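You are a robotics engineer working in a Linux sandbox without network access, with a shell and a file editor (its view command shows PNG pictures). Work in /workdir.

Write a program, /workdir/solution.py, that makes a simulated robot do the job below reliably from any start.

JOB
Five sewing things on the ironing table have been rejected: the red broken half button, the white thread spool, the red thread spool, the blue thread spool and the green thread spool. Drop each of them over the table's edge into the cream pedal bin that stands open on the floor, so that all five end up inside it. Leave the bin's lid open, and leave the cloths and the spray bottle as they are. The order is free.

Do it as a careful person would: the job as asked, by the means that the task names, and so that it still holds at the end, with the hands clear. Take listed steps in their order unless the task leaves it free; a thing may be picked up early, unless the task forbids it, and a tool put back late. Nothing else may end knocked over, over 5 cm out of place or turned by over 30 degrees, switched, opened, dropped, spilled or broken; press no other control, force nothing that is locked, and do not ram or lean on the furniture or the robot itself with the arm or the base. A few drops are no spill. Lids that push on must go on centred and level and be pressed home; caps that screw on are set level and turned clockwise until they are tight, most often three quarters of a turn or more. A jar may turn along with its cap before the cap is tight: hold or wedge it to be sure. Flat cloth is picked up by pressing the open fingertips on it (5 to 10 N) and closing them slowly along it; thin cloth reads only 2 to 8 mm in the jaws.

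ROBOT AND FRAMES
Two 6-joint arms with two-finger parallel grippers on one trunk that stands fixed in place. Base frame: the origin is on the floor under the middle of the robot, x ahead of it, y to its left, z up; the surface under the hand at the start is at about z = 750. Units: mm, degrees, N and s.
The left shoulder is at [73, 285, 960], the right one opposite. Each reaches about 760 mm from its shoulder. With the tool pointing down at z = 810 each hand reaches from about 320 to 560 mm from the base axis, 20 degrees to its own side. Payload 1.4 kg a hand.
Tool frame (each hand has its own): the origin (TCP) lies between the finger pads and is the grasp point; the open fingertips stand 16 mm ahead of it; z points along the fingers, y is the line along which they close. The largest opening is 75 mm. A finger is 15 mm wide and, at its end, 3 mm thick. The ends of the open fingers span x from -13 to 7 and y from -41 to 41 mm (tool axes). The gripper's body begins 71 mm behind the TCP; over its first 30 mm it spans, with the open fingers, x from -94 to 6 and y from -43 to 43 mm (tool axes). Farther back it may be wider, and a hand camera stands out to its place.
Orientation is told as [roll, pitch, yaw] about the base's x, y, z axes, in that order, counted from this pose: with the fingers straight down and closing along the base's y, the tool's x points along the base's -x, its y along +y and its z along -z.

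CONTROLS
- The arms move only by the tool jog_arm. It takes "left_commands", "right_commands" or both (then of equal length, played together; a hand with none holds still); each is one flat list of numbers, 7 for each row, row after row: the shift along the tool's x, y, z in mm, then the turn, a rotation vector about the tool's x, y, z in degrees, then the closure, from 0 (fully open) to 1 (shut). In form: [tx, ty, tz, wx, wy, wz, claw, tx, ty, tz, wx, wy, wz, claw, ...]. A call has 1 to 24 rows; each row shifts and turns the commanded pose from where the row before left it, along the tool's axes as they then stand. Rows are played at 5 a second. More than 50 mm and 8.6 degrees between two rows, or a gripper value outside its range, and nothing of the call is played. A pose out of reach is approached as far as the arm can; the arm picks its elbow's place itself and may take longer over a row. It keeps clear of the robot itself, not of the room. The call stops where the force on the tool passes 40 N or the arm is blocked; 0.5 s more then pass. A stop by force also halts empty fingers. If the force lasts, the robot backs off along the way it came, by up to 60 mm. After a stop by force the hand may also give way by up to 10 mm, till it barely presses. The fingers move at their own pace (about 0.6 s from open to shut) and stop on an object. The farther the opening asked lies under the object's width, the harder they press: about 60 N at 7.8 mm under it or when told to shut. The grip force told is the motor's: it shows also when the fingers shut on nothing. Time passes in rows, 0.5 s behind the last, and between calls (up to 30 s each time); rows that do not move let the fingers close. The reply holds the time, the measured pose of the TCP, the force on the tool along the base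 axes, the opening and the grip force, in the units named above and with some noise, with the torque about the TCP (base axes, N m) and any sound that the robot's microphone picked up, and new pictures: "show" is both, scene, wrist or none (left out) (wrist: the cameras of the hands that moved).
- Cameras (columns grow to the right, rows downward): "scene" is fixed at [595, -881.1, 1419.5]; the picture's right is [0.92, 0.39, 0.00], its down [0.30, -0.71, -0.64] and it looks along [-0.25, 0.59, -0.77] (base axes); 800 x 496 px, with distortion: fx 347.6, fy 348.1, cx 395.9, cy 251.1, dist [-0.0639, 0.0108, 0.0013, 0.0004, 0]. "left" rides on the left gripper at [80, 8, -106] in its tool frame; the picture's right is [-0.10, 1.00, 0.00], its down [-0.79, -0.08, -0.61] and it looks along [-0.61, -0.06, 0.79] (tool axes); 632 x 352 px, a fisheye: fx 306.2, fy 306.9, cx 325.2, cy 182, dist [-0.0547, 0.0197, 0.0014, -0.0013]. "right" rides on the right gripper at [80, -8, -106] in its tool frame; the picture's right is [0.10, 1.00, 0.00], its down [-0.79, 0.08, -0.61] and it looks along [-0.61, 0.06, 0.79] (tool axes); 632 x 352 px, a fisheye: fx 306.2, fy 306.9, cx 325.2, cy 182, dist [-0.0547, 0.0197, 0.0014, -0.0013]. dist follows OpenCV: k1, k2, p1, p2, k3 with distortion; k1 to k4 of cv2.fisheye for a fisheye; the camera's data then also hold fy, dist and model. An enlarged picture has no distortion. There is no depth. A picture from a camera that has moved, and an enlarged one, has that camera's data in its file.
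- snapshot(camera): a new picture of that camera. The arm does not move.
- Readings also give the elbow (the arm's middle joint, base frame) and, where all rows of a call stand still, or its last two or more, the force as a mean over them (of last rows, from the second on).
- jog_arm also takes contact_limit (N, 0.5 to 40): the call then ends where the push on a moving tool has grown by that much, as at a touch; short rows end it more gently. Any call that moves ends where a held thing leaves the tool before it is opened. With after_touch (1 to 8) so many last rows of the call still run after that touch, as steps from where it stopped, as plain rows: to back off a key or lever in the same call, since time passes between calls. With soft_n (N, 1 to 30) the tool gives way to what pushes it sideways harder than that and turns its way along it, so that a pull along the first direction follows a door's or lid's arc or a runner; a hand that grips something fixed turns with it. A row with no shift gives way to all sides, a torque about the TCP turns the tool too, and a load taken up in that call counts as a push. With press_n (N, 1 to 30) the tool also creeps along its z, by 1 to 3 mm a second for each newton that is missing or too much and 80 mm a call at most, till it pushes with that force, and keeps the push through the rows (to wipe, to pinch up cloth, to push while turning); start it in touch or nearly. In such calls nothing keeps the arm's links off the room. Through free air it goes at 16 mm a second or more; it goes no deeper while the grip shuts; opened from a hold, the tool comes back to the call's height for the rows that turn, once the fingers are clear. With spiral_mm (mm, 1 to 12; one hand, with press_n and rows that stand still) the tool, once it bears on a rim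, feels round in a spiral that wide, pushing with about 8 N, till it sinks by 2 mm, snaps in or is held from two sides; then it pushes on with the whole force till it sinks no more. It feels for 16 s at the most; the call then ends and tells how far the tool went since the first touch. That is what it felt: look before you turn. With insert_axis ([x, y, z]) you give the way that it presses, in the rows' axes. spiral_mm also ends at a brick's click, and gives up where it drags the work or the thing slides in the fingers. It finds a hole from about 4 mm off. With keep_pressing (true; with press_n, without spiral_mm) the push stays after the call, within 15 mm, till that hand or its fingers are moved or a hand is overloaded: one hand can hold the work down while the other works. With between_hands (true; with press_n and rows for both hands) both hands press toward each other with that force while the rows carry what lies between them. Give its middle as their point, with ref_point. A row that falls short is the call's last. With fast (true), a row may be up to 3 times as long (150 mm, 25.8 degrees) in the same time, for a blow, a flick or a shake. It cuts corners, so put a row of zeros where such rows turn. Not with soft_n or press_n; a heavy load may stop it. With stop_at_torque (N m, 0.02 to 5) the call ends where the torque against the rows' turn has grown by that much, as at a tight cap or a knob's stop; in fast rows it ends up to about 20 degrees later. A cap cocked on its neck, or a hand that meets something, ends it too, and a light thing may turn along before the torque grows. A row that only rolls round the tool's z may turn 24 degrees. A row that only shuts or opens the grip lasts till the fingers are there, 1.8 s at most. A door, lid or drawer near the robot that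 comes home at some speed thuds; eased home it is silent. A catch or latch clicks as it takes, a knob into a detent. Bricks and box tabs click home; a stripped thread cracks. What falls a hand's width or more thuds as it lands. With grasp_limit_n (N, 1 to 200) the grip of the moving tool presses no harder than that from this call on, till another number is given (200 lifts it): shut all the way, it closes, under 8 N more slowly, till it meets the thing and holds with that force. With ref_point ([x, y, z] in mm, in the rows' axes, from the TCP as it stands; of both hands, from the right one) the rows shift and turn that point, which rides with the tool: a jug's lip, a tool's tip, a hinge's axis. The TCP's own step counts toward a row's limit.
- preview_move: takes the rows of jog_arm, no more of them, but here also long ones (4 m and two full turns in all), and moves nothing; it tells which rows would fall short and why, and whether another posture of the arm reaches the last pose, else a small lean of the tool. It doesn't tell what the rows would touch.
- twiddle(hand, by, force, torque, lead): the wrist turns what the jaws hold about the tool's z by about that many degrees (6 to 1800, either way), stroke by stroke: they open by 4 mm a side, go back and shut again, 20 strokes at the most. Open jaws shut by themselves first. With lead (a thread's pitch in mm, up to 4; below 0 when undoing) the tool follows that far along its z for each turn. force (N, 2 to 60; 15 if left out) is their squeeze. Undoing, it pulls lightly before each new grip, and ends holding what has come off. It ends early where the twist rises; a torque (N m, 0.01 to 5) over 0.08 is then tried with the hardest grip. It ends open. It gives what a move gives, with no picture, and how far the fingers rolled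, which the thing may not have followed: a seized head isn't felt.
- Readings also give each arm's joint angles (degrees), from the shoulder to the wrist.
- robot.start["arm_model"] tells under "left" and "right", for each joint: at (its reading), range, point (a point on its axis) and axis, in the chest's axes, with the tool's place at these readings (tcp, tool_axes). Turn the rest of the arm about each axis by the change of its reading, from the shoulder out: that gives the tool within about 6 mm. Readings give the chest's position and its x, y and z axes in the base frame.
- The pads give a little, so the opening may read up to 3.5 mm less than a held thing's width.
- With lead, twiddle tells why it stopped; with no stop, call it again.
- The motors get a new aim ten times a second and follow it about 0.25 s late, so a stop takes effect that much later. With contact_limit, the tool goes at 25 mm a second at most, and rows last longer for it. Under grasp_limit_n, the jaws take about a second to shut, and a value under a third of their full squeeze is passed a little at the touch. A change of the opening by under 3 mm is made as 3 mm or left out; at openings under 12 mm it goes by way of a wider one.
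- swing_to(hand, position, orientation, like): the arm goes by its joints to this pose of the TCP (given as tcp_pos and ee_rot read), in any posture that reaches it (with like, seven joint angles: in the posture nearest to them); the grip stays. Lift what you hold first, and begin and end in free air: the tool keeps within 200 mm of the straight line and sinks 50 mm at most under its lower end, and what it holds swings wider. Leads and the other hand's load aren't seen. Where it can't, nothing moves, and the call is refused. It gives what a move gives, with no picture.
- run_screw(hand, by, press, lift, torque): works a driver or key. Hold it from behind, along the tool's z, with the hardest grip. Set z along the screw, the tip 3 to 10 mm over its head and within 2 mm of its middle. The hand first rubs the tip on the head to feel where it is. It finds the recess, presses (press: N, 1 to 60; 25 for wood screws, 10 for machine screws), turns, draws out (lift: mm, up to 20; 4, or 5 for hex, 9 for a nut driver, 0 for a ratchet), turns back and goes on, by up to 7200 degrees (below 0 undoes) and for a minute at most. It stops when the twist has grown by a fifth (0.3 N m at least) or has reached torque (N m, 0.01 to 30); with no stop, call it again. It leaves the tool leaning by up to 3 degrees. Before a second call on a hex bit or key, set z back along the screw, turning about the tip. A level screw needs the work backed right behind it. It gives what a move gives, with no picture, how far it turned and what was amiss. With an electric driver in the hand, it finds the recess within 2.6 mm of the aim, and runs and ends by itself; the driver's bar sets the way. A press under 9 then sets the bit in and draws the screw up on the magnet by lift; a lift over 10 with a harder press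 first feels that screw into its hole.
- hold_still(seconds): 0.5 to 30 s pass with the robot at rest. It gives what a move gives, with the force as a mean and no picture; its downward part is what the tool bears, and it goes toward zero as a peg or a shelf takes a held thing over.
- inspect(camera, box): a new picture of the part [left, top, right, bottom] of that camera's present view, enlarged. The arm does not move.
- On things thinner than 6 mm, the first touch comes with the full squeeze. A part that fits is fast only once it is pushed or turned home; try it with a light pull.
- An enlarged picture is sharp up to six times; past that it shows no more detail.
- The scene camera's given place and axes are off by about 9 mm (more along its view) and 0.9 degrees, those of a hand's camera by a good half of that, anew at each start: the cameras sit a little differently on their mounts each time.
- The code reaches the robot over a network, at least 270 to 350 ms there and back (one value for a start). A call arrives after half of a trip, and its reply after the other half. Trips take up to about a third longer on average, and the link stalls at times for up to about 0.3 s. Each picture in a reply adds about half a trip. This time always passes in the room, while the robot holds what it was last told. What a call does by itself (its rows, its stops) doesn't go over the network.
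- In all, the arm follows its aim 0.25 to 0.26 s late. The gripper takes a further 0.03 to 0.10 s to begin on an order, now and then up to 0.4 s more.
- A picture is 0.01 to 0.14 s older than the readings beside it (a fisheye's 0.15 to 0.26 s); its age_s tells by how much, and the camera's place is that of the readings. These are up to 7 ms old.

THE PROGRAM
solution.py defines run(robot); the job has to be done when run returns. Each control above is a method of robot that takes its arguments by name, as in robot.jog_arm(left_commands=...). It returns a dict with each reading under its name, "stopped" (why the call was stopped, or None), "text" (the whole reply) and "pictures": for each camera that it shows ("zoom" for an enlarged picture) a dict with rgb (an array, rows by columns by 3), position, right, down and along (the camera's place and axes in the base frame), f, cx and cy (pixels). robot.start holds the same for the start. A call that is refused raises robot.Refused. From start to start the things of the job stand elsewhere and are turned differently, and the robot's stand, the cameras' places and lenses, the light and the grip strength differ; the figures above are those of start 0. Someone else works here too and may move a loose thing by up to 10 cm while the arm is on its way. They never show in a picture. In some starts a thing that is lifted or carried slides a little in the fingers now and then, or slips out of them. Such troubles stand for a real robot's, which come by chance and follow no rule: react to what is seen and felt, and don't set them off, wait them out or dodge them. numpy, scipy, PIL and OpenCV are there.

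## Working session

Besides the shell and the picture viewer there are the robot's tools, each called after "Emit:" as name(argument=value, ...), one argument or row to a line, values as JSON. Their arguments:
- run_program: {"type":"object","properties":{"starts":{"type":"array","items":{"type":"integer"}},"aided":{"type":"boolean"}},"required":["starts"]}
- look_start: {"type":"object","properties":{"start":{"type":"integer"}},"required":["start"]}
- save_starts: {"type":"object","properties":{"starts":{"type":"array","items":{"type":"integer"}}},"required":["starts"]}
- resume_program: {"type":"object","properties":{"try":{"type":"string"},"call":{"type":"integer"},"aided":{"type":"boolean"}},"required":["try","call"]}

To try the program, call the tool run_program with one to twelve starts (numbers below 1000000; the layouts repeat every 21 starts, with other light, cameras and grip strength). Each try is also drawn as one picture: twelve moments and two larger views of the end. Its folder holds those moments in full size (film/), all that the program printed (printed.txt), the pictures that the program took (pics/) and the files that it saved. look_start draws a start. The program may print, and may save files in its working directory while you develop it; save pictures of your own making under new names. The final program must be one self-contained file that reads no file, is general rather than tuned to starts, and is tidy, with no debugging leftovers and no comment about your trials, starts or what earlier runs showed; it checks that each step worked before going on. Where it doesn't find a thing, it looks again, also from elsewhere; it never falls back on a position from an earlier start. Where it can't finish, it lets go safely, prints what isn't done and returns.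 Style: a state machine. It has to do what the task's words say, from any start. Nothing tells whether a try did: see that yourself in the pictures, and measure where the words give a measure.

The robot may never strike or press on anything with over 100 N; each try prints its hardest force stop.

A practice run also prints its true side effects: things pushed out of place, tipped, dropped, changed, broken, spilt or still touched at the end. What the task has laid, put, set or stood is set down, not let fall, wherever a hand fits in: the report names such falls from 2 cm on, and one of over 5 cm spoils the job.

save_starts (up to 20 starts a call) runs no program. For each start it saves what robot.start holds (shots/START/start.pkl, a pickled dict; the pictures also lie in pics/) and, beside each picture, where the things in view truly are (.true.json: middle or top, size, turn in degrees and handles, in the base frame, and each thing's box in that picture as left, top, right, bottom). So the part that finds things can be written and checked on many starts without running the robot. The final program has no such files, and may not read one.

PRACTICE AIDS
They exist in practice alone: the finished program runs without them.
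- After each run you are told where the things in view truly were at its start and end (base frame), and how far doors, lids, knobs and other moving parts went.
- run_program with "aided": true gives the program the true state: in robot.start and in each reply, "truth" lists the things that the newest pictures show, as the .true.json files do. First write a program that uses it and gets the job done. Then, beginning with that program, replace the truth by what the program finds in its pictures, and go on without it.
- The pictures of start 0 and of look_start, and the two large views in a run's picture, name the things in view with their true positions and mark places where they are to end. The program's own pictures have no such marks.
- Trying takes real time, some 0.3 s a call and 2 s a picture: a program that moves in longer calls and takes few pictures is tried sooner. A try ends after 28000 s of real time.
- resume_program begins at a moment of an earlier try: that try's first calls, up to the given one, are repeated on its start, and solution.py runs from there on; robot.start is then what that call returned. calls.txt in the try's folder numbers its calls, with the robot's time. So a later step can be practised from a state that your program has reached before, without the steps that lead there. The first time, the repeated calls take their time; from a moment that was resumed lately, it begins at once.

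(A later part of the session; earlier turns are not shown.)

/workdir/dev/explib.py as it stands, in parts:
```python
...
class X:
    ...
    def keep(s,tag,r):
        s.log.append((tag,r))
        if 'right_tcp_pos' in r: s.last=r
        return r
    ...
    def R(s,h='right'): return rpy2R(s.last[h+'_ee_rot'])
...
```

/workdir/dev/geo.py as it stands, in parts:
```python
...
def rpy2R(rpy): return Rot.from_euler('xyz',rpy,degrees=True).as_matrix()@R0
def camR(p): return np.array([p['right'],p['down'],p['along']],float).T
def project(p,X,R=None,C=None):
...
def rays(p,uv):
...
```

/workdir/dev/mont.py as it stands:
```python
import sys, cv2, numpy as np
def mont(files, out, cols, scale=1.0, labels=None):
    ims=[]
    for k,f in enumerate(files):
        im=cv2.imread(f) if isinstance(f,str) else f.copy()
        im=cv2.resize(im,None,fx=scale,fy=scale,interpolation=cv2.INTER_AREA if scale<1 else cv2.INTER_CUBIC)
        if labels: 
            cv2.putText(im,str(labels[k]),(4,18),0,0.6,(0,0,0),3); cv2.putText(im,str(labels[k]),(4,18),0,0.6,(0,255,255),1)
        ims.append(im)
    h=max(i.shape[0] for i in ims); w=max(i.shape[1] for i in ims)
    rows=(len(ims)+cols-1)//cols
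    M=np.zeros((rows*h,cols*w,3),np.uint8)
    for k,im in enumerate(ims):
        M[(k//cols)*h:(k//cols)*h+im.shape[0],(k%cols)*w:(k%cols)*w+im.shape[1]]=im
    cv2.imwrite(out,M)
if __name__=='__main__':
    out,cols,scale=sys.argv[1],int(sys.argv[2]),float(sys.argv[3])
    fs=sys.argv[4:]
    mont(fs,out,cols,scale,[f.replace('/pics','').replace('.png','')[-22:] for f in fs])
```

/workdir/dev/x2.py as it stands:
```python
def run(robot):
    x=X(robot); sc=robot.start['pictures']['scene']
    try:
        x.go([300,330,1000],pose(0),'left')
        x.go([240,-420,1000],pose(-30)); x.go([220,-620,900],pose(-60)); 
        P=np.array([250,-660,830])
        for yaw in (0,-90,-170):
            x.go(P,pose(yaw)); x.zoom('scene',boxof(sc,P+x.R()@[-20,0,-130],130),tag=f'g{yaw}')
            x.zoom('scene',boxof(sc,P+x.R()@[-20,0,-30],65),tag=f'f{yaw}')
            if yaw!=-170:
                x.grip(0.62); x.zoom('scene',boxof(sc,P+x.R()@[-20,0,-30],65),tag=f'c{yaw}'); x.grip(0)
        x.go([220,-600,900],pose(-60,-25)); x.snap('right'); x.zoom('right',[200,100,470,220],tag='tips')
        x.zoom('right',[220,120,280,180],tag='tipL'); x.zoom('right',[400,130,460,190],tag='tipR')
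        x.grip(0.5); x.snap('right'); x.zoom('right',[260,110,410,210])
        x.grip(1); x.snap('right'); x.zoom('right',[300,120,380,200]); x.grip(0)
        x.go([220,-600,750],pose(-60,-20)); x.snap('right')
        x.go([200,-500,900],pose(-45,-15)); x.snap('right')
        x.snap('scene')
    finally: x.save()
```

Emit:
run_program(
  starts=[10],
  aided=true,
)

```text
start 10: the program ran to its end; ended at 42 s after 35 calls; force stops 0; side effects: none; picture: runs/004_start10/film.png
truly, at the start (base frame, mm): thread spool middle [283.0, -255.0, 771.0], turned 115.0 degrees; pedal bin middle [278.0, -585.0, 172.0], turned -55.0 degrees; thread spool middle [479.0, -56.0, 771.0], turned 7.0 degrees; thread spool middle [292.0, -70.0, 771.0], turned -66.0 degrees; thread spool middle [263.0, -126.0, 771.0], turned -101.0 degrees; broken half button middle [361.0, -57.0, 752.0], turned 58.0 degrees; water spray bottle trigger middle [411.0, -432.0, 930.0], turned to -0.0 degrees (shut 0.0, open 20.0); water spray bottle middle [389.0, -410.0, 862.0], turned 135.0 degrees; yellow duster middle [470.0, -328.0, 753.0], its own corners [[474.0, -227.0, 753.0], [374.0, -322.0, 754.0], [465.0, -425.0, 753.0], [565.0, -330.0, 755.0]], 100% lying open; blue tray cloth middle [560.0, -438.0, 752.0], its own corners [[579.0, -324.0, 751.0], [571.0, -332.0, 752.0], [578.0, -333.0, 753.0], [583.0, -337.0, 753.0]], 26% lying open
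truly, at the end (base frame, mm): thread spool middle [283.0, -255.0, 771.0], turned 115.0 degrees; pedal bin middle [278.0, -585.0, 172.0], turned -55.0 degrees; thread spool middle [479.0, -56.0, 771.0], turned 7.0 degrees; thread spool middle [292.0, -70.0, 771.0], turned -66.0 degrees; thread spool middle [263.0, -126.0, 771.0], turned -101.0 degrees; broken half button middle [361.0, -57.0, 752.0], turned 58.0 degrees; water spray bottle middle [389.0, -410.0, 862.0], turned 135.0 degrees; water spray bottle trigger middle [411.0, -432.0, 930.0], turned to -0.0 degrees (shut 0.0, open 20.0); yellow duster middle [470.0, -328.0, 753.0], its own corners [[474.0, -227.0, 753.0], [374.0, -322.0, 754.0], [465.0, -425.0, 753.0], [565.0, -330.0, 755.0]], 100% lying open; blue tray cloth middle [560.0, -438.0, 752.0], its own corners [[579.0, -324.0, 751.0], [571.0, -332.0, 752.0], [578.0, -333.0, 753.0], [583.0, -337.0, 753.0]], 26% lying open; pedal bin lid middle [399.0, -499.0, 474.0], turned to 94.0 degrees (shut 0.0, open 94.0)
truly, parts that move: water spray bottle trigger turns from 0 (shut) to 20 (open) degrees: -0 at the start, -0 to -0 on the way, -0 at the end; pedal bin lid turns from 0 (shut) to 94 (open) degrees: 94 at the start, 94 to 94 on the way, 94 at the end
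30. 1000.] [0. 0. 0.]
go t 2.5 [300.0, 327.2, 998.0] [0.6, 0.0, 0.2] F [-3.3, -0.2, -2.4] w 75.0 0.1 q [-5.2, 2.9, 0.0, 97.6, 79.5, 90.6, -5.0] None
  aim [ 240. -420. 1000.] [  0.   0. -30.]
go t 4.2 [238.9, -418.1, 998.5] [0.2, 0.1, -29.4] F [-2.2, 1.0, -2.2] w 75.0 0.0 q [-32.9, -2.8, 0.0, 103.1, 79.8, 89.8, -3.5] None
  aim [ 220. -620.  900.] [  0.   0. -60.]
go t 6.2 [219.4, -616.7, 904.7] [-0.2, -0.1, -59.7] F [-3.5, 6.6, -1.5] w 75.0 0.1 q [-62.8, 29.5, 0.0, 84.5, 65.9, 90.2, -3.1] None
  aim [ 250. -660.  830.] [0. 0. 0.]
go t 8.9 [249.8, -662.3, 834.5] [-0.8, -0.3, -0.7] F [-1.9, 3.3, 1.3] w 75.0 0.1 q [-57.2, 40.4, 0.0, 83.2, 55.5, 90.2, -56.5] None
grip t 11.4 [249.4, -661.8, 832.7] [-0.5, -0.2, -0.6] F [-0.7, 1.8, -0.3] w 28.4 0.1 q [-57.2, 40.7, 0.0, 83.3, 55.5, 90.1, -56.6] None
grip t 13.4 [249.4, -662.0, 832.7] [-0.5, -0.2, -0.4] F [0.7, -1.3, 1.0] w 75.0 0.1 q [-57.2, 40.7, 0.0, 83.3, 55.5, 90.1, -56.8] None
  aim [ 250. -660.  830.] [  0.   0. -90.]
go t 16.6 [248.1, -658.5, 825.4] [-0.3, 0.6, -89.6] F [1.7, -3.8, 0.1] w 75.0 0.0 q [-64.9, 45.5, 0.0, 76.8, 58.5, 90.0, 24.7] None
grip t 19.1 [248.0, -659.0, 825.0] [-0.4, 0.4, -89.8] F [1.3, -3.5, 0.1] w 28.4 0.1 q [-64.9, 45.4, 0.0, 76.9, 58.2, 90.2, 24.9] None
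grip t 21.1 [247.8, -658.8, 825.1] [-0.3, 0.5, -89.8] F [1.3, -1.8, -1.1] w 75.0 0.0 q [-65.0, 45.4, 0.0, 76.9, 58.3, 90.0, 24.8] None
  aim [ 250. -660.  830.] [   0.    0. -170.]
go t 24.2 [249.2, -659.2, 826.2] [-0.8, -0.2, -169.7] F [-0.9, 0.3, -0.6] w 75.0 0.0 q [-68.3, 35.0, 0.0, 94.6, 51.3, 90.0, 101.4] None
  aim [ 220. -600.  900.] [  0.  25. -60.]
go t 28.3 [227.1, -615.4, 883.2] [-4.4, 18.5, -89.3] F [-2.9, 5.7, -0.8] w 75.0 0.1 q [-66.2, 49.8, 0.0, 61.7, 87.3, 86.9, 22.0] None
grip t 31.9 [227.2, -615.5, 883.3] [-4.4, 18.4, -89.3] F [0.5, -0.1, 0.8] w 38.1 0.0 q [-66.1, 49.8, 0.0, 61.7, 87.3, 86.9, 22.0] None
grip t 34.2 [227.1, -615.5, 883.2] [-4.4, 18.4, -89.3] F [-0.8, 0.4, 0.4] w 0.0 38.5 q [-66.1, 49.8, 0.0, 61.7, 87.3, 87.0, 21.9] None
grip t 36.7 [227.0, -615.7, 882.7] [-4.5, 18.4, -89.2] F [0.2, 0.9, 0.0] w 75.0 0.1 q [-66.1, 49.9, 0.0, 61.6, 87.3, 87.0, 21.9] None
  aim [ 220. -600.  750.] [  0.  20. -60.]
go t 38.3 [215.7, -632.6, 738.6] [-4.2, 13.6, -88.6] F [-1.4, 0.8, 1.3] w 75.0 0.0 q [-67.7, 60.3, 0.0, 74.5, 59.4, 89.1, 20.3] None
  aim [ 200. -500.  900.] [  0.  15. -45.]
go t 40.7 [254.2, -517.9, 864.7] [-5.4, 10.7, -73.4] F [3.5, -3.7, -0.9] w 75.0 0.0 q [-51.0, 29.3, 0.0, 97.5, 65.2, 91.0, 22.1] None
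```

```bash
cd /workdir; cat > dev/e4.py <<'E'
import sys; sys.path.insert(0,'dev')
from geo import *
from mont import mont
np.set_printoptions(precision=1,suppress=True,linewidth=200)
L=pickle.load(open('runs/004_start10/log.pkl','rb'))
ims=[]; last=None; ims2=[]
for tag,r in L:
    if 'right_tcp_pos' in r:
        last=r
        if abs(r['time']-28.3)<0.1: print(r['text']); print([k for k in r.keys()])
    p=r.get('pictures',{}).get('zoom')
    if p is not None and tag[0] in 'gfc':
        im=(255*(p['rgb'][...,::-1]/255.)**0.6).astype(np.uint8).copy()
        P=np.array(last['right_tcp_pos']); R=rpy2R(last['right_ee_rot'])
        ax=1 if '90' in tag else 0
        st=20 if tag[0]=='g' else 10
        for a in range(-120,121,st):
            A=np.zeros((2,3)); A[:,ax]=a; A[:,2]=[20,-300]
            uv=project(p,P+A@R.T).astype(int); cv2.line(im,tuple(uv[0]),tuple(uv[1]),(0,255,0) if a==0 else (255,200,0),1)
            cv2.putText(im,str(a),tuple(uv[0]+[-8,12]),0,0.35,(0,0,255),1)
        for z in range(-300,21,st):
            A=np.zeros((2,3)); A[:,ax]=[-120,120]; A[:,2]=z
            uv=project(p,P+A@R.T).astype(int); cv2.line(im,tuple(uv[0]),tuple(uv[1]),(0,255,0) if z==0 else (255,200,0),1)
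            cv2.putText(im,str(z),(5,int(uv.mean(0)[1])),0,0.35,(0,0,255),1)
        im0=(255*(p['rgb'][...,::-1]/255.)**0.6).astype(np.uint8)
        im=cv2.addWeighted(im,0.4,im0,0.6,0)
        ims.append((tag,im)); print(tag,im.shape)
    elif p is not None: ims2.append(p['rgb'][...,::-1])
    elif tag=='snap': ims2.append(list(r['pictures'].values())[0]['rgb'][...,::-1])
g=[i for i in ims if i[0][0]=='g']; f=[i for i in ims if i[0][0]!='g'][:4]
mont([i[1] for i in g],'view/a.png',3,1,[i[0] for i in g])
mont([i[1] for i in f],'view/b.png',2,1,[i[0] for i in f])
mont(ims2[:-1],'view/c.png',4,0.75)
E
python3 dev/e4.py
```

```text
g0 (499, 800, 3)
f0 (499, 800, 3)
c0 (499, 800, 3)
g-90 (499, 800, 3)
f-90 (499, 800, 3)
c-90 (499, 800, 3)
g-170 (499, 800, 3)
f-170 (499, 800, 3)
time: 28.3
left_tcp_pos: [300.7, 327.2, 998.9]
left_ee_rot: [0.5, -0.2, 0.2]
left_force: [-2.0, -0.3, -0.9]
left_ft_torque: [0.05, -0.01, 0.04]
left_grip_width: 75.0
left_grip_force: 0.1
left_joint angles: [-5.2, 2.9, 0.0, 97.4, 79.5, 90.5, -5.0]
left_elbow: [93.1, 302.9, 1223.9]
right_tcp_pos: [227.1, -615.4, 883.2]
right_ee_rot: [-4.4, 18.5, -89.3]
right_force: [-2.9, 5.7, -0.8]
right_ft_torque: [-0.06, -0.05, -0.03]
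right_grip_width: 75.0
right_grip_force: 0.1
right_joint angles: [-66.2, 49.8, 0.0, 61.7, 87.3, 86.9, 22.0]
right_elbow: [150.0, -503.1, 1130.0]
right hand out of reach, approached as far as the arm can: row 11 (row 11: joint 4 at its end (1 is at the shoulder); short by 4.0 mm and 4.0 degrees)
right joints allow a turn about the tool's z of: [90.0, -140.0]
chest position: [0.1, 0.0, 959.9]
chest axes: [[1.0, 0.0, 0.0], [0.0, 1.0, 0.0], [0.0, 0.0, 1.0]]
['stopped', 'text', 'time', 'left_tcp_pos', 'left_ee_rot', 'left_force', 'left_ft_torque', 'left_grip_width', 'left_grip_force', 'left_joint angles', 'left_elbow', 'right_tcp_pos', 'right_ee_rot', 'right_force', 'right_ft_torque', 'right_grip_width', 'right_grip_force', 'right_joint angles', 'right_elbow', 'right hand out of reach, approached as far as the arm can', "right joints allow a turn about the tool's z of", 'chest position', 'chest axes', 'truth', 'pictures']
```

View /workdir/view/a.png

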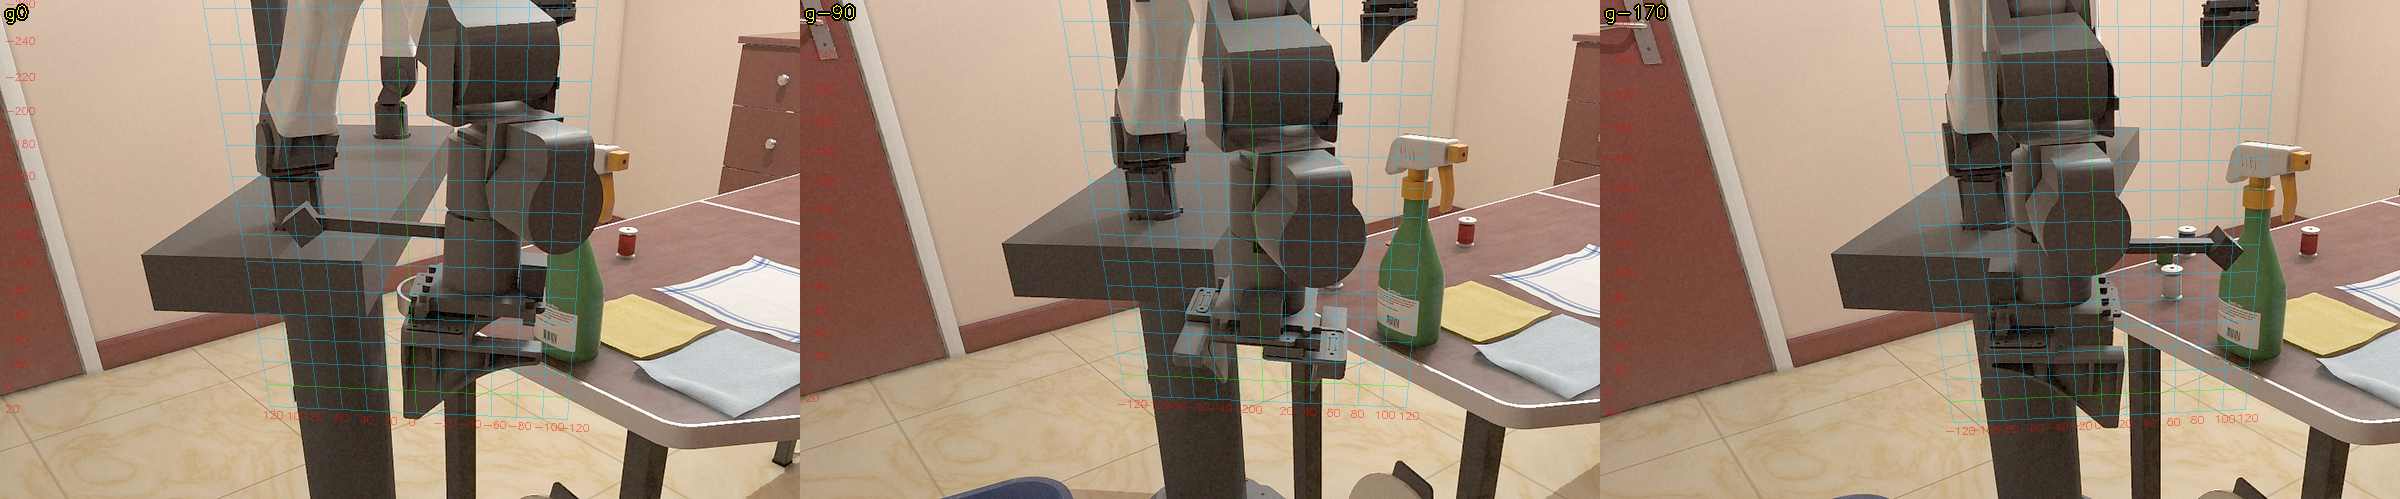

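View /workdir/view/b.png

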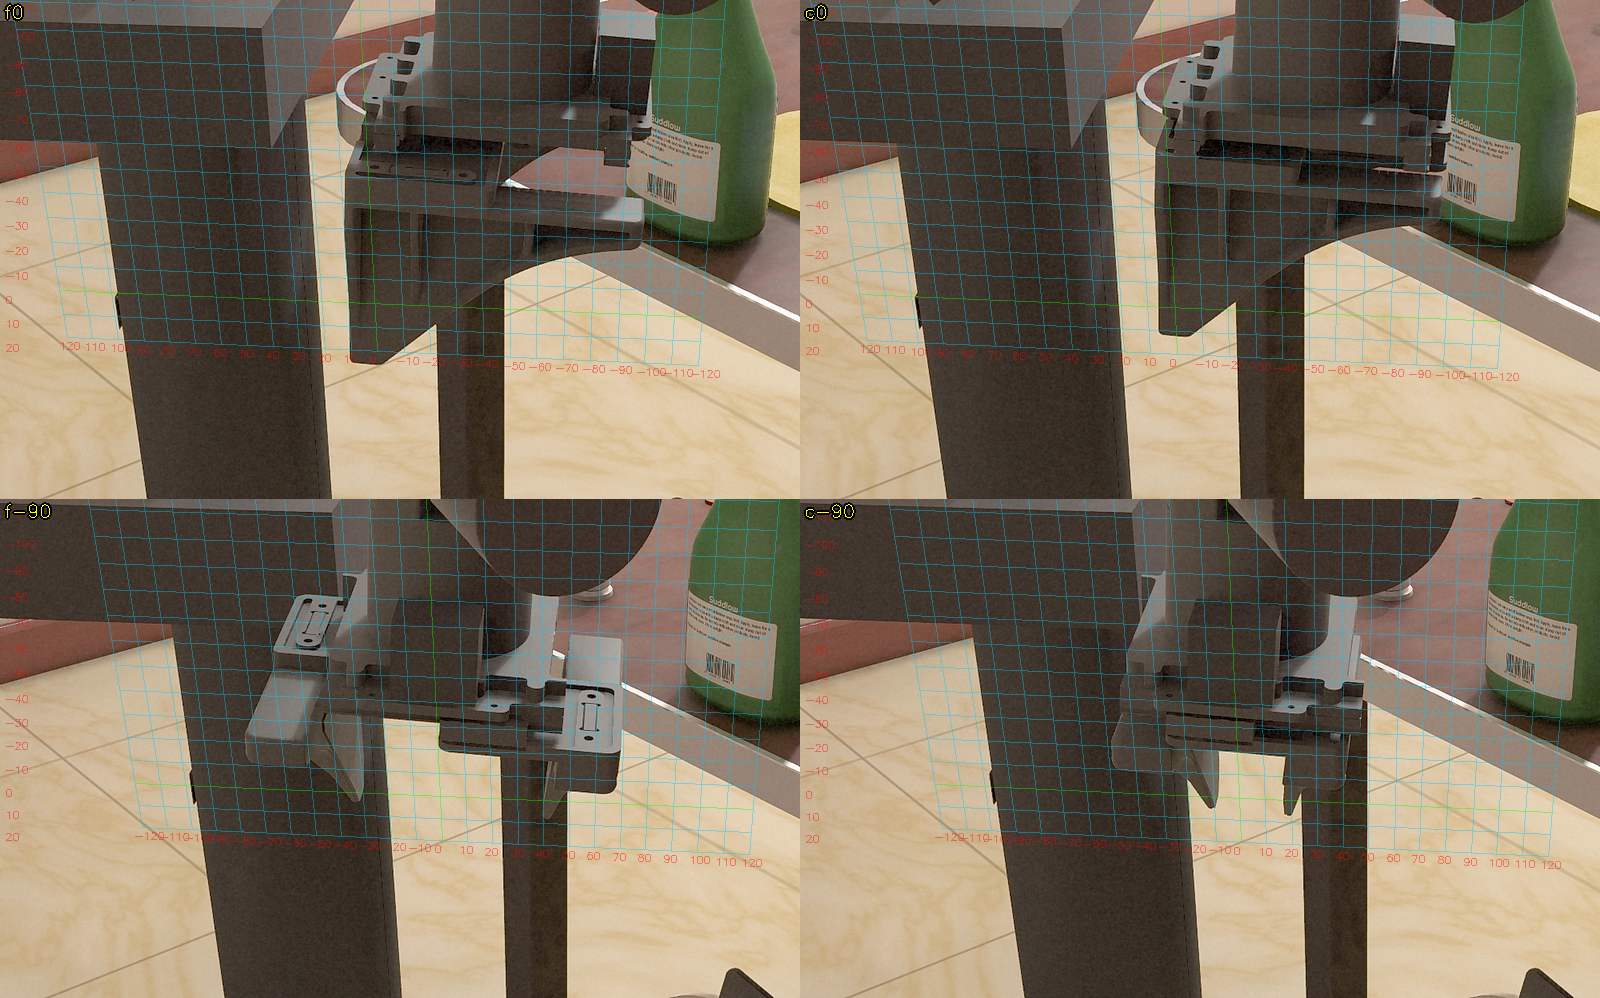

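View /workdir/view/c.png

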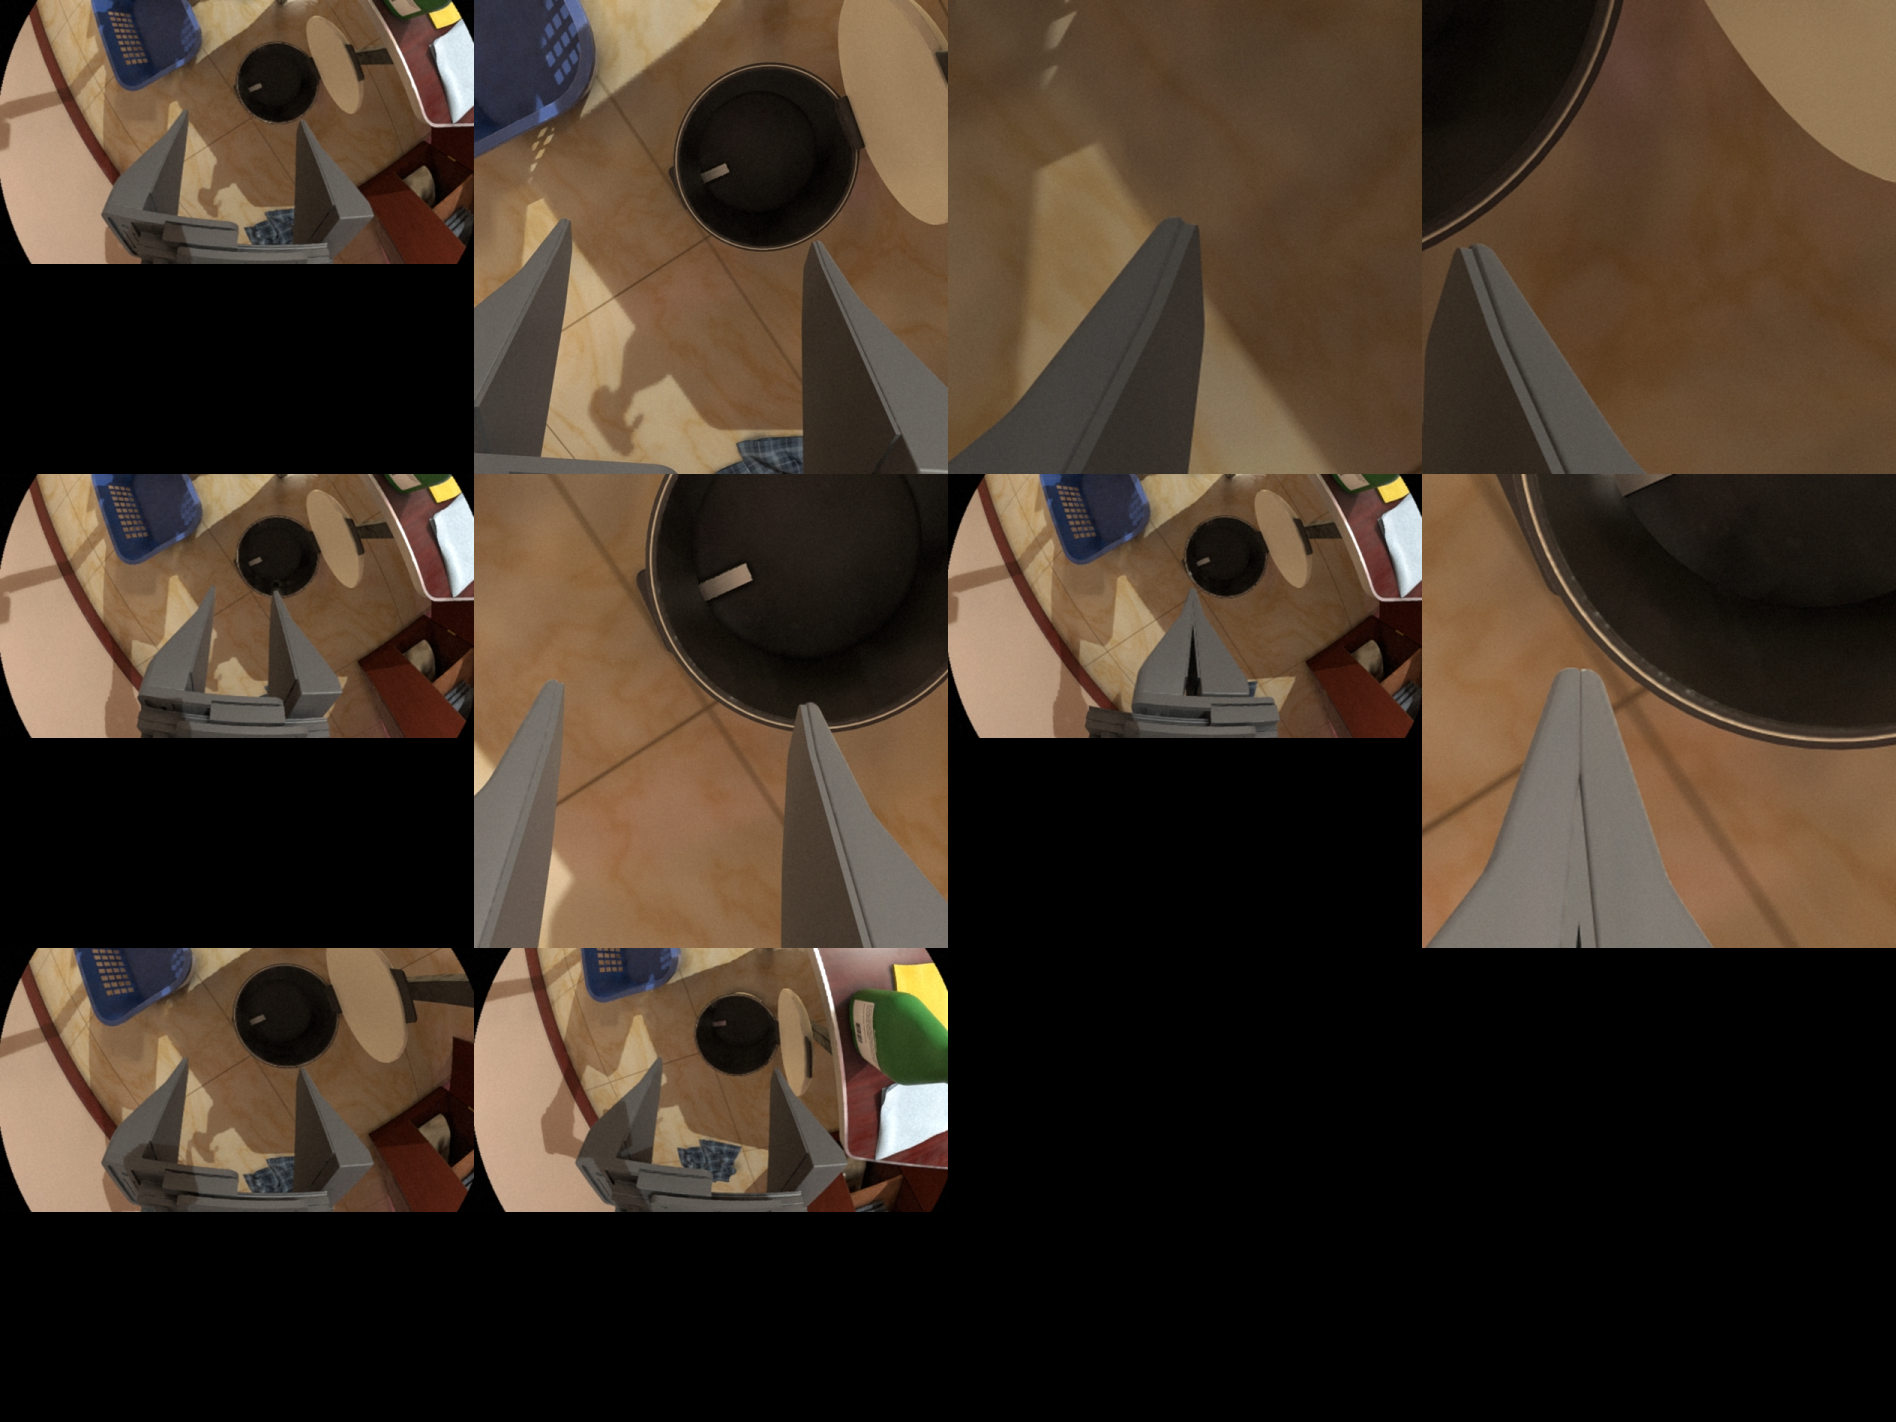

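```bash
cd /workdir; cat > dev/e5.py <<'E'
import sys; sys.path.insert(0,'dev')
from geo import *
from mont import mont
np.set_printoptions(precision=2,suppress=True,linewidth=200)
ims=[]
for i in list(range(27))+list(range(28,40)):
    s=pickle.load(open(f'shots/{i}/start.pkl','rb'))
    p=s['pictures']['right']; R=rpy2R(s['right_ee_rot']); P=np.array(s['right_tcp_pos'])
    if i<8: print(i,R.T@(p['position']-P),R.T@p['along'],R.T@p['right'],p['f'],p['fy'],p['cx'],p['cy'],p['dist'],p['rgb'].shape,s['pictures']['scene']['rgb'].shape,s['pictures']['scene']['f'])
    if i<16:
        im=cv2.resize(p['rgb'][...,::-1],None,fx=3,fy=3,interpolation=cv2.INTER_CUBIC)
        T=np.array([[7,-39,16],[7,39,16],[0,0,16]])
        uv=project(p,P+T@R.T)*3+1
        for u in uv: cv2.circle(im,tuple(u.astype(int)),3,(0,255,0),-1)
        c=uv[2].astype(int); ims.append(im[c[1]-110:c[1]+130,c[0]-360:c[0]+360])
mont(ims,'view/a.png',3,0.85)
for i in (0,5,19):
    s=pickle.load(open(f'shots/{i}/start.pkl','rb')); m=s['arm_model']['right']
    pt=np.array(m['point']); ax=np.array(m['axis']); T=np.array(m['tool_axes']); tcp=np.array(m['tcp'])
    print(m['at'],pt[0]); 
    r=np.array([np.cos(np.radians(m['at'][0])),np.sin(np.radians(m['at'][0])),0])
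    ua=pt[3]-pt[1]; fa=pt[4]-pt[3]
    A=np.c_[ax[5],-ax[6],np.cross(ax[5],ax[6])]; k=np.linalg.solve(A,pt[6]-pt[5]); W=pt[5]+k[0]*ax[5]
    print('sh',(pt[1]-pt[0])@r,'upper',np.linalg.norm(ua),np.degrees(np.arctan2(ua@r,ua[2])),'fore',np.linalg.norm(fa),np.degrees(np.arctan2(fa@r,fa[2])),'link',np.linalg.norm(W-pt[4]),np.degrees(np.arctan2((W-pt[4])@r,(W-pt[4])[2])),'W in tool',T@(W-tcp),T.T@(W-tcp),k, 'j6pt',T@(pt[5]-tcp))
# platform corners by triangulation
L=pickle.load(open('runs/003_start0/log.pkl','rb')); a=[r['pictures']['zoom'] for t,r in L if t=='zoom'][1]
L=pickle.load(open('runs/004_start10/log.pkl','rb')); b=[r['pictures']['zoom'] for t,r in L if t=='g0'][0]
def tri(ua,ub):
    A=np.zeros((3,3)); B=np.zeros(3)
    for p,u in((a,ua),(b,ub)):
        d=camR(p)@rays(p,u)[0]; M=np.eye(3)-np.outer(d,d); A+=M; B+=M@p['position']
    return np.linalg.solve(A,B)
print(tri([92,388],[141,255]),tri([255,432],[362,260]),tri([263,470],[366,315]),tri([112,423],[155,309]))
E
python3 dev/e5.py
```

```text
0 [  79.72   -8.   -106.72] [-0.61  0.06  0.79] [0.1 1.  0. ] 306.2 306.9 325.2 182.0 [-0.05  0.02  0.   -0.  ] (352, 632, 3) (496, 800, 3) 347.6
1 [  79.7    -7.49 -106.69] [-0.61  0.06  0.79] [ 0.1  1.  -0. ] 306.2 306.9 325.2 182.0 [-0.05  0.02  0.   -0.  ] (352, 632, 3) (496, 800, 3) 478.6
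2 [  79.47   -7.5  -106.69] [-0.61  0.06  0.79] [ 0.1  1.  -0. ] 306.2 306.9 325.2 182.0 [-0.05  0.02  0.   -0.  ] (352, 632, 3) (496, 800, 3) 371.8
3 [  80.19   -8.09 -106.53] [-0.61  0.06  0.79] [ 0.1  1.  -0. ] 306.2 306.9 325.2 182.0 [-0.05  0.02  0.   -0.  ] (352, 632, 3) (496, 800, 3) 346.2
4 [  79.92   -7.7  -106.57] [-0.61  0.06  0.79] [ 0.1  1.  -0. ] 306.2 306.9 325.2 182.0 [-0.05  0.02  0.   -0.  ] (352, 632, 3) (496, 800, 3) 440.8
5 [  80.02   -7.52 -106.44] [-0.61  0.06  0.79] [0.1 1.  0. ] 306.2 306.9 325.2 182.0 [-0.05  0.02  0.   -0.  ] (352, 632, 3) (496, 800, 3) 445.7
6 [  79.53   -7.3  -106.86] [-0.61  0.06  0.79] [0.1 1.  0. ] 306.2 306.9 325.2 182.0 [-0.05  0.02  0.   -0.  ] (352, 632, 3) (496, 800, 3) 469.6
7 [  79.2    -8.02 -106.82] [-0.61  0.06  0.79] [0.1 1.  0. ] 306.2 306.9 325.2 182.0 [-0.05  0.02  0.   -0.  ] (352, 632, 3) (496, 800, 3) 503.6
[-5.38, 3.16, 0.0, 101.27, 75.4, 89.71, -5.97] [  60.  -300.   -40.9]
sh 19.990481106285692 upper 264.0017045399518 3.1611009418723643 fore 252.23382009556133 90.68147639746749 link 73.9150404994969 179.85650337537922 W in tool [ -43.96    0.05 -166.34] [ -42.81    0.05 -166.64] [ 39.59 -35.38   0.08] j6pt [ -83.33   -4.07 -166.34]
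[-4.59, -0.59, 0.0, 96.31, 84.08, 89.57, -5.17] [  60.  -300.   -40.9]
sh 19.964217850281514 upper 264.0138822107656 -0.5875532031428748 fore 252.2837489811819 81.95667796091055 link 74.04254604265539 179.80256845402016 W in tool [ -44.06    0.   -166.28] [ -42.64    0.01 -166.65] [ 39.47 -35.26   0.01] j6pt [ -83.37   -3.56 -166.28]
[33.9, 20.77, 0.0, 86.99, 72.96, 89.7, 33.79] [  60.  -300.   -40.9]
sh 20.02494915315562 upper 263.9552424181039 20.770723606627357 fore 252.25594145629157 94.00080045598538 link 73.90834304444807 -179.24965348306773 W in tool [ -43.97    0.03 -166.3 ] [ -48.41    0.04 -165.06] [ 39.52 -35.3   -0.04] j6pt [ -76.82   22.01 -166.3 ]
[ -63.3  -448.89  861.94] [ 165.95 -430.66  855.9 ] [ 168.54 -439.43  798.22] [ -61.37 -448.34  801.74]
```

View /workdir/view/a.png

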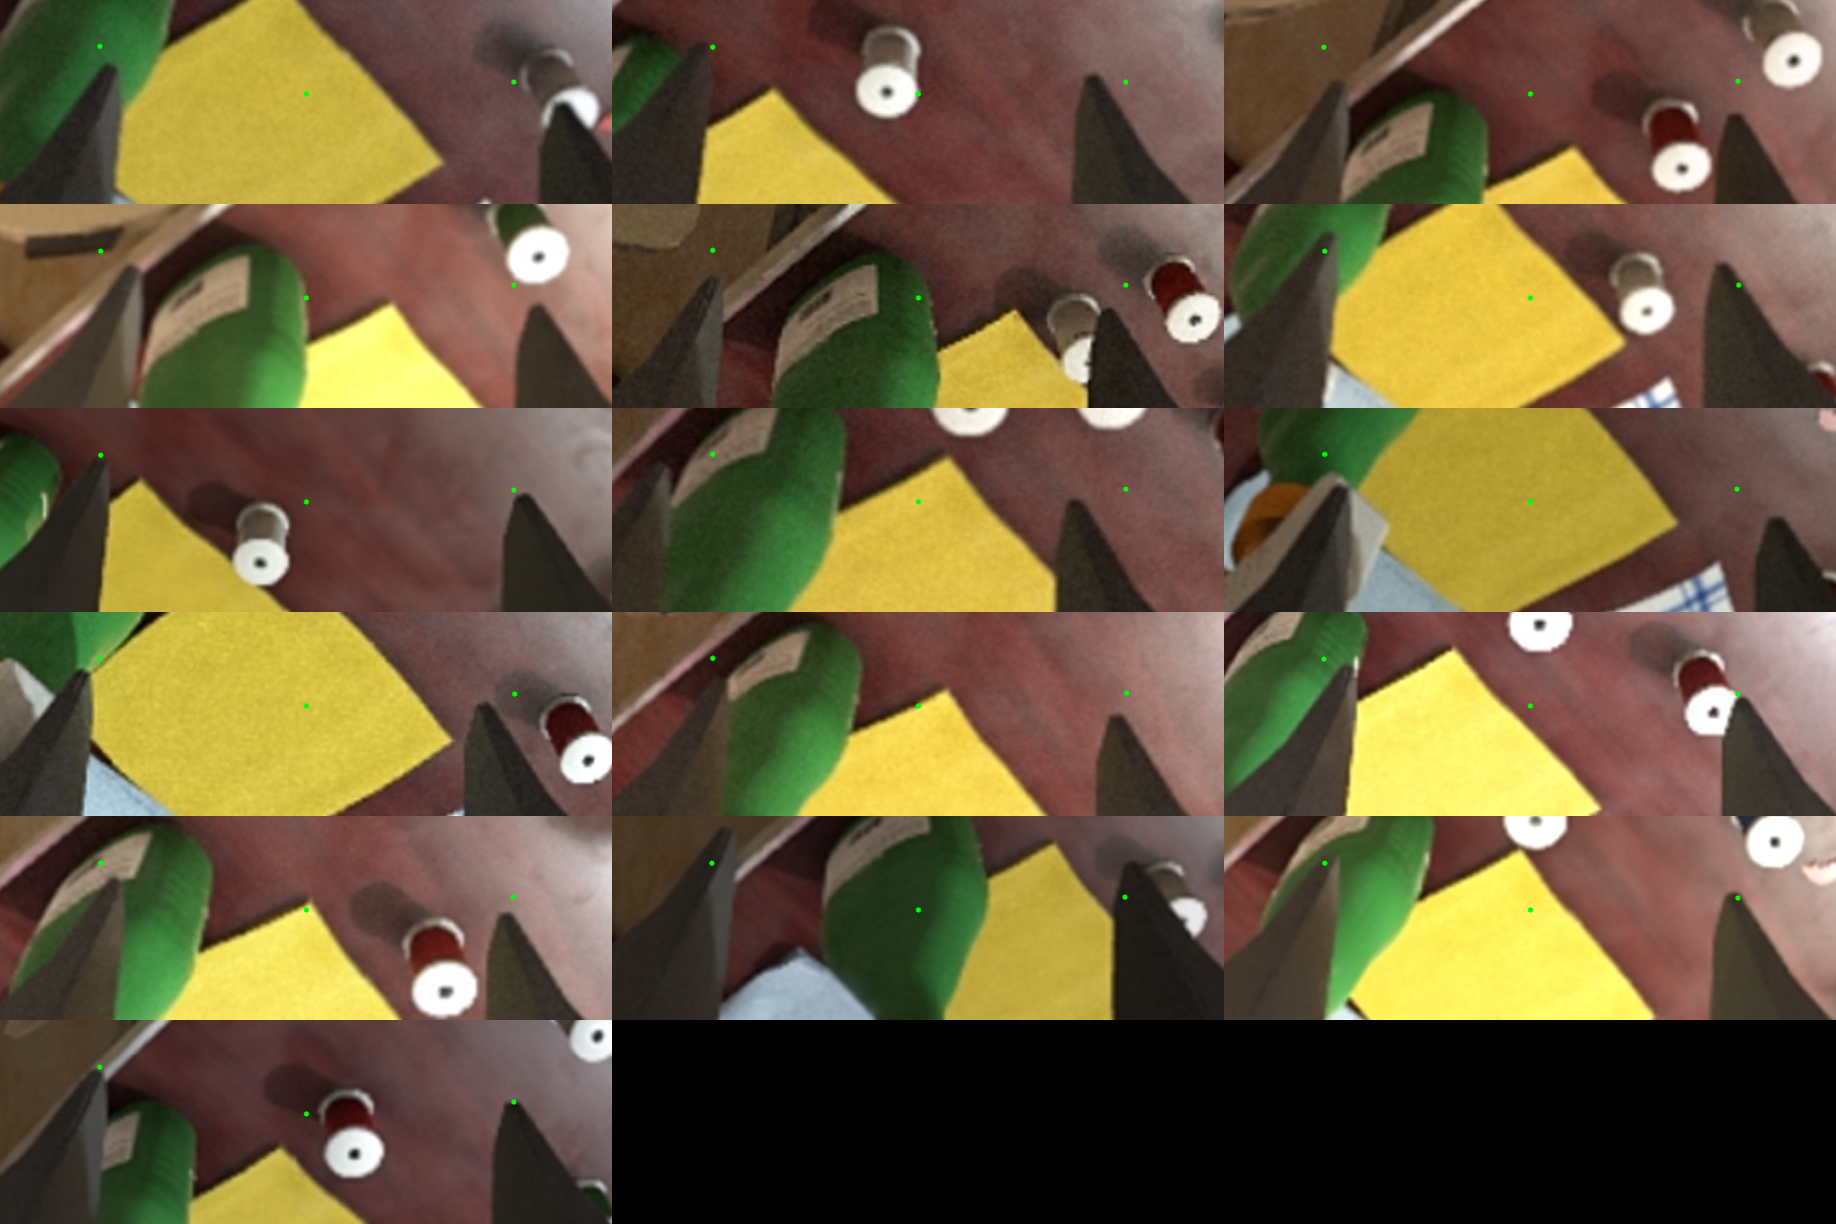

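```bash
cd /workdir; cat > dev/e6.py <<'E'
import sys; sys.path.insert(0,'dev')
from geo import *
from mont import mont
np.set_printoptions(precision=1,suppress=True,linewidth=200)
L=pickle.load(open('runs/004_start10/log.pkl','rb'))
Z={}; last=None
for tag,r in L:
    if 'right_tcp_pos' in r: last=r
    p=r.get('pictures',{}).get('zoom')
    if p is not None and tag in('tips','tipL','tipR','zoom'): Z[tag+str(len(Z))]=(p,last)
print(Z.keys())
def toolray(k,uv):
    p,r=Z[k]; R=rpy2R(r['right_ee_rot']); return rays(p,uv)@camR(p).T@R, R.T@(p['position']-np.array(r['right_tcp_pos']))
ims=[]
for k in('tipL1','tipR2','zoom3','zoom4'):
    im=Z[k][0]['rgb'][...,::-1].copy()
    for v in range(0,632,50):
        cv2.line(im,(v,0),(v,6),(0,255,255)); cv2.putText(im,str(v),(v,18),0,.35,(0,255,255)); cv2.line(im,(0,v),(6,v),(0,255,255)); cv2.putText(im,str(v),(8,v+4),0,.35,(0,255,255))
    ims.append(im)
mont(ims,'view/a.png',2,1)
pickle.dump(Z,open('dev/Z.pkl','wb'))
E
python3 dev/e6.py
```

```text
dict_keys(['tips0', 'tipL1', 'tipR2', 'zoom3', 'zoom4'])
```

View /workdir/view/a.png

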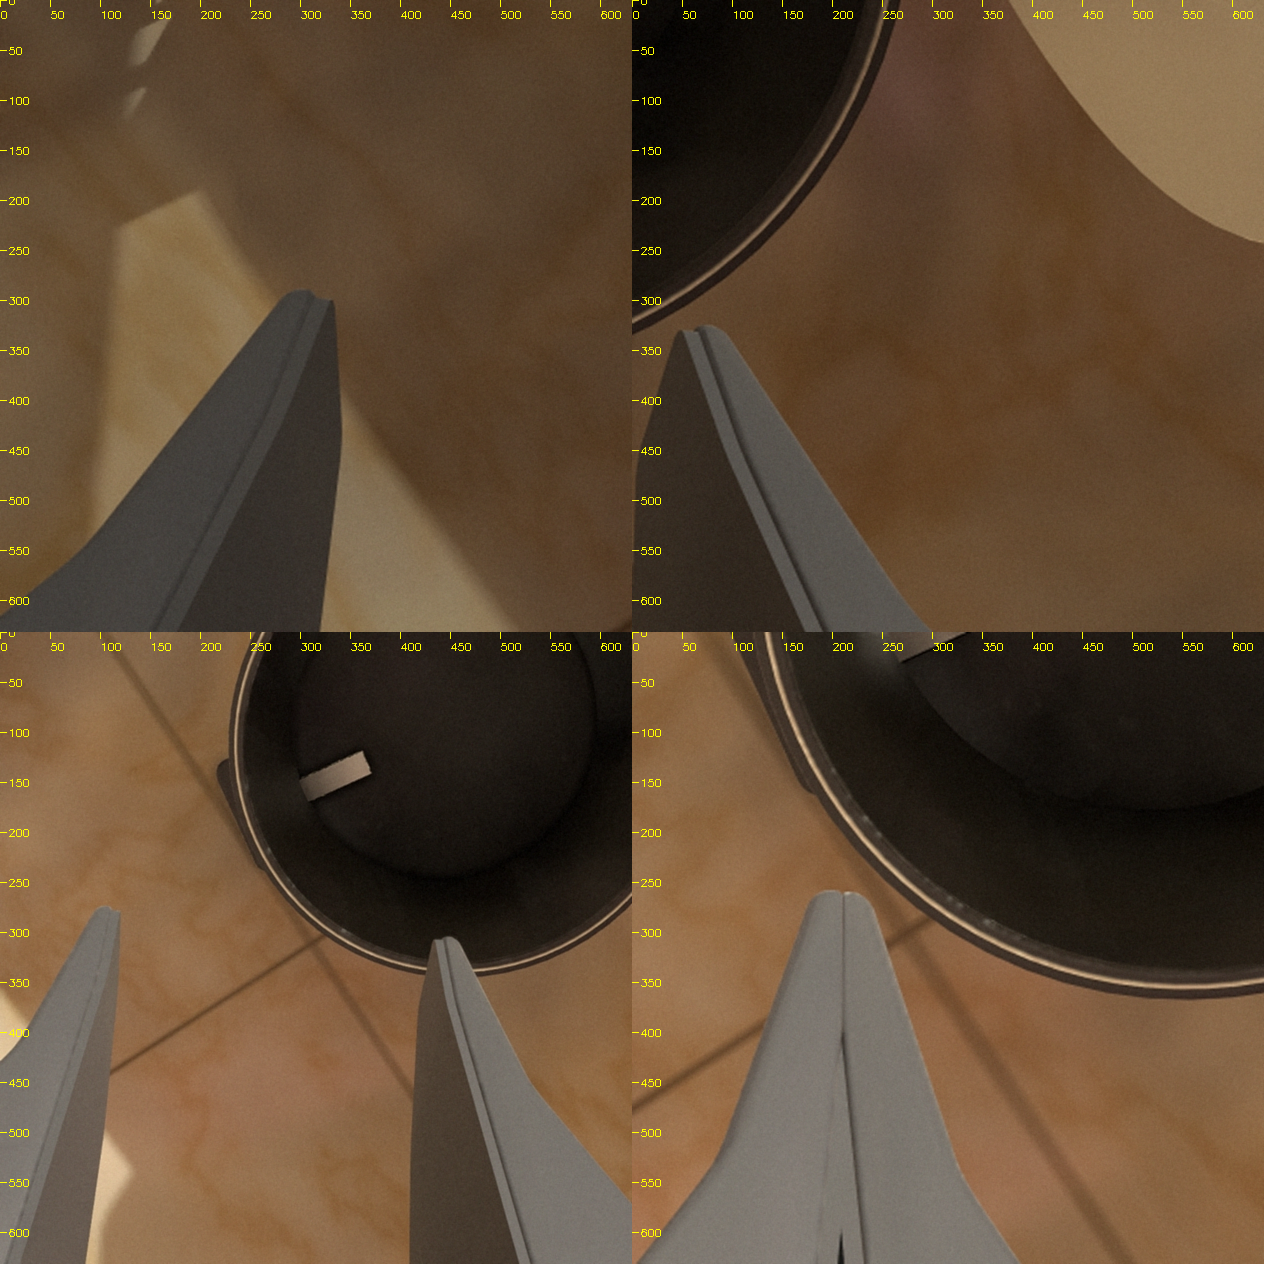

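```bash
cd /workdir; cat > dev/e7.py <<'E'
import sys; sys.path.insert(0,'dev')
from geo import *
np.set_printoptions(precision=2,suppress=True,linewidth=200)
Z=pickle.load(open('dev/Z.pkl','rb'))
def toolray(k,uv):
    p,r=Z[k]; R=rpy2R(r['right_ee_rot']); return rays(p,uv)@camR(p).T@R, R.T@(p['position']-np.array(r['right_tcp_pos']))
obs=[('tipL1',(333,300),-37.5),('tipR2',(48,331),37.5),('zoom3',(120,280),-19.05),('zoom3',(434,308),19.05),('zoom4',(212,261),0)]
A=np.zeros((3,3));B=np.zeros(3)
for k,uv,y in obs:
    d,c=toolray(k,uv); d=d[0]; M=np.eye(3)-np.outer(d,d); A+=M; B+=M@np.array([6,y,15.])
C=np.linalg.solve(A,B); print('camera',C,c)
for k,uv,y in obs:
    d=toolray(k,uv)[0][0]; v=np.array([6,y,15.])-C; print(v-d*(v@d))
def back(k,uv,ax,val):
    d=toolray(k,uv)[0]; return C+d*((val-C[ax])/d[:,ax])[:,None]
print('outer L',back('tipL1',[(303,290),(283,298),(88,545),(2,613)],0,6.))
print('inner L',back('tipL1',[(333,300),(342,435),(320,630)],1,-37.5))
print('outer R',back('tipR2',[(73,325),(91,332),(272,605)],0,6.))
print('inner R',back('tipR2',[(48,331),(8,450),(1,550)],1,37.5))
print('outer R half',back('zoom3',[(460,312),(532,451),(631,570)],0,6.))
print('inner R half',back('zoom3',[(418,385),(411,520),(410,630)],1,19.05))
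print('inner L half',back('zoom3',[(120,350),(103,500),(85,630)],1,-19.05))
p=Z['tips0'][0]; cv2.imwrite('view/a.png',cv2.resize(p['rgb'][...,::-1],None,fx=2,fy=2))
print(toolray('tips0',(0,0))[1], (camR(p).T@rpy2R(Z['tips0'][1]['right_ee_rot'])))
E
python3 dev/e7.py
```

```text
camera [  85.06   -8.51 -110.89] [  79.74   -7.4  -106.75]
[-0.11 -0.03 -0.08]
[ 0.35 -0.02  0.24]
[-0.04  0.02 -0.02]
[0.15 0.07 0.08]
[-0.35 -0.05 -0.22]
outer L [[  6.   -39.53  16.13]
 [  6.   -40.53  15.01]
 [  6.   -45.23 -11.  ]
 [  6.   -47.86 -17.1 ]]
inner L [[  6.04 -37.5   15.2 ]
 [ -4.18 -37.5   15.28]
 [-12.71 -37.5    5.75]]
outer R [[  6.    39.14  15.16]
 [  6.    40.17  14.5 ]
 [  6.    44.55 -11.89]]
inner R [[ 5.68 37.5  14.7 ]
 [-4.35 37.5  15.43]
 [-9.54 37.5  11.23]]
outer R half [[  6.    22.07  14.26]
 [  6.    26.55 -11.61]
 [  6.    33.19 -28.4 ]]
inner R half [[ -5.94  19.05  15.06]
 [-17.91  19.05   2.72]
 [-25.03  19.05  -9.19]]
inner L half [[ -5.94 -19.05  17.51]
 [-14.77 -19.05  -1.18]
 [-18.03 -19.05 -18.86]]
[  79.87   -7.5  -106.73] [[ 0.1   1.   -0.  ]
 [-0.79  0.08 -0.61]
 [-0.61  0.06  0.79]]
```

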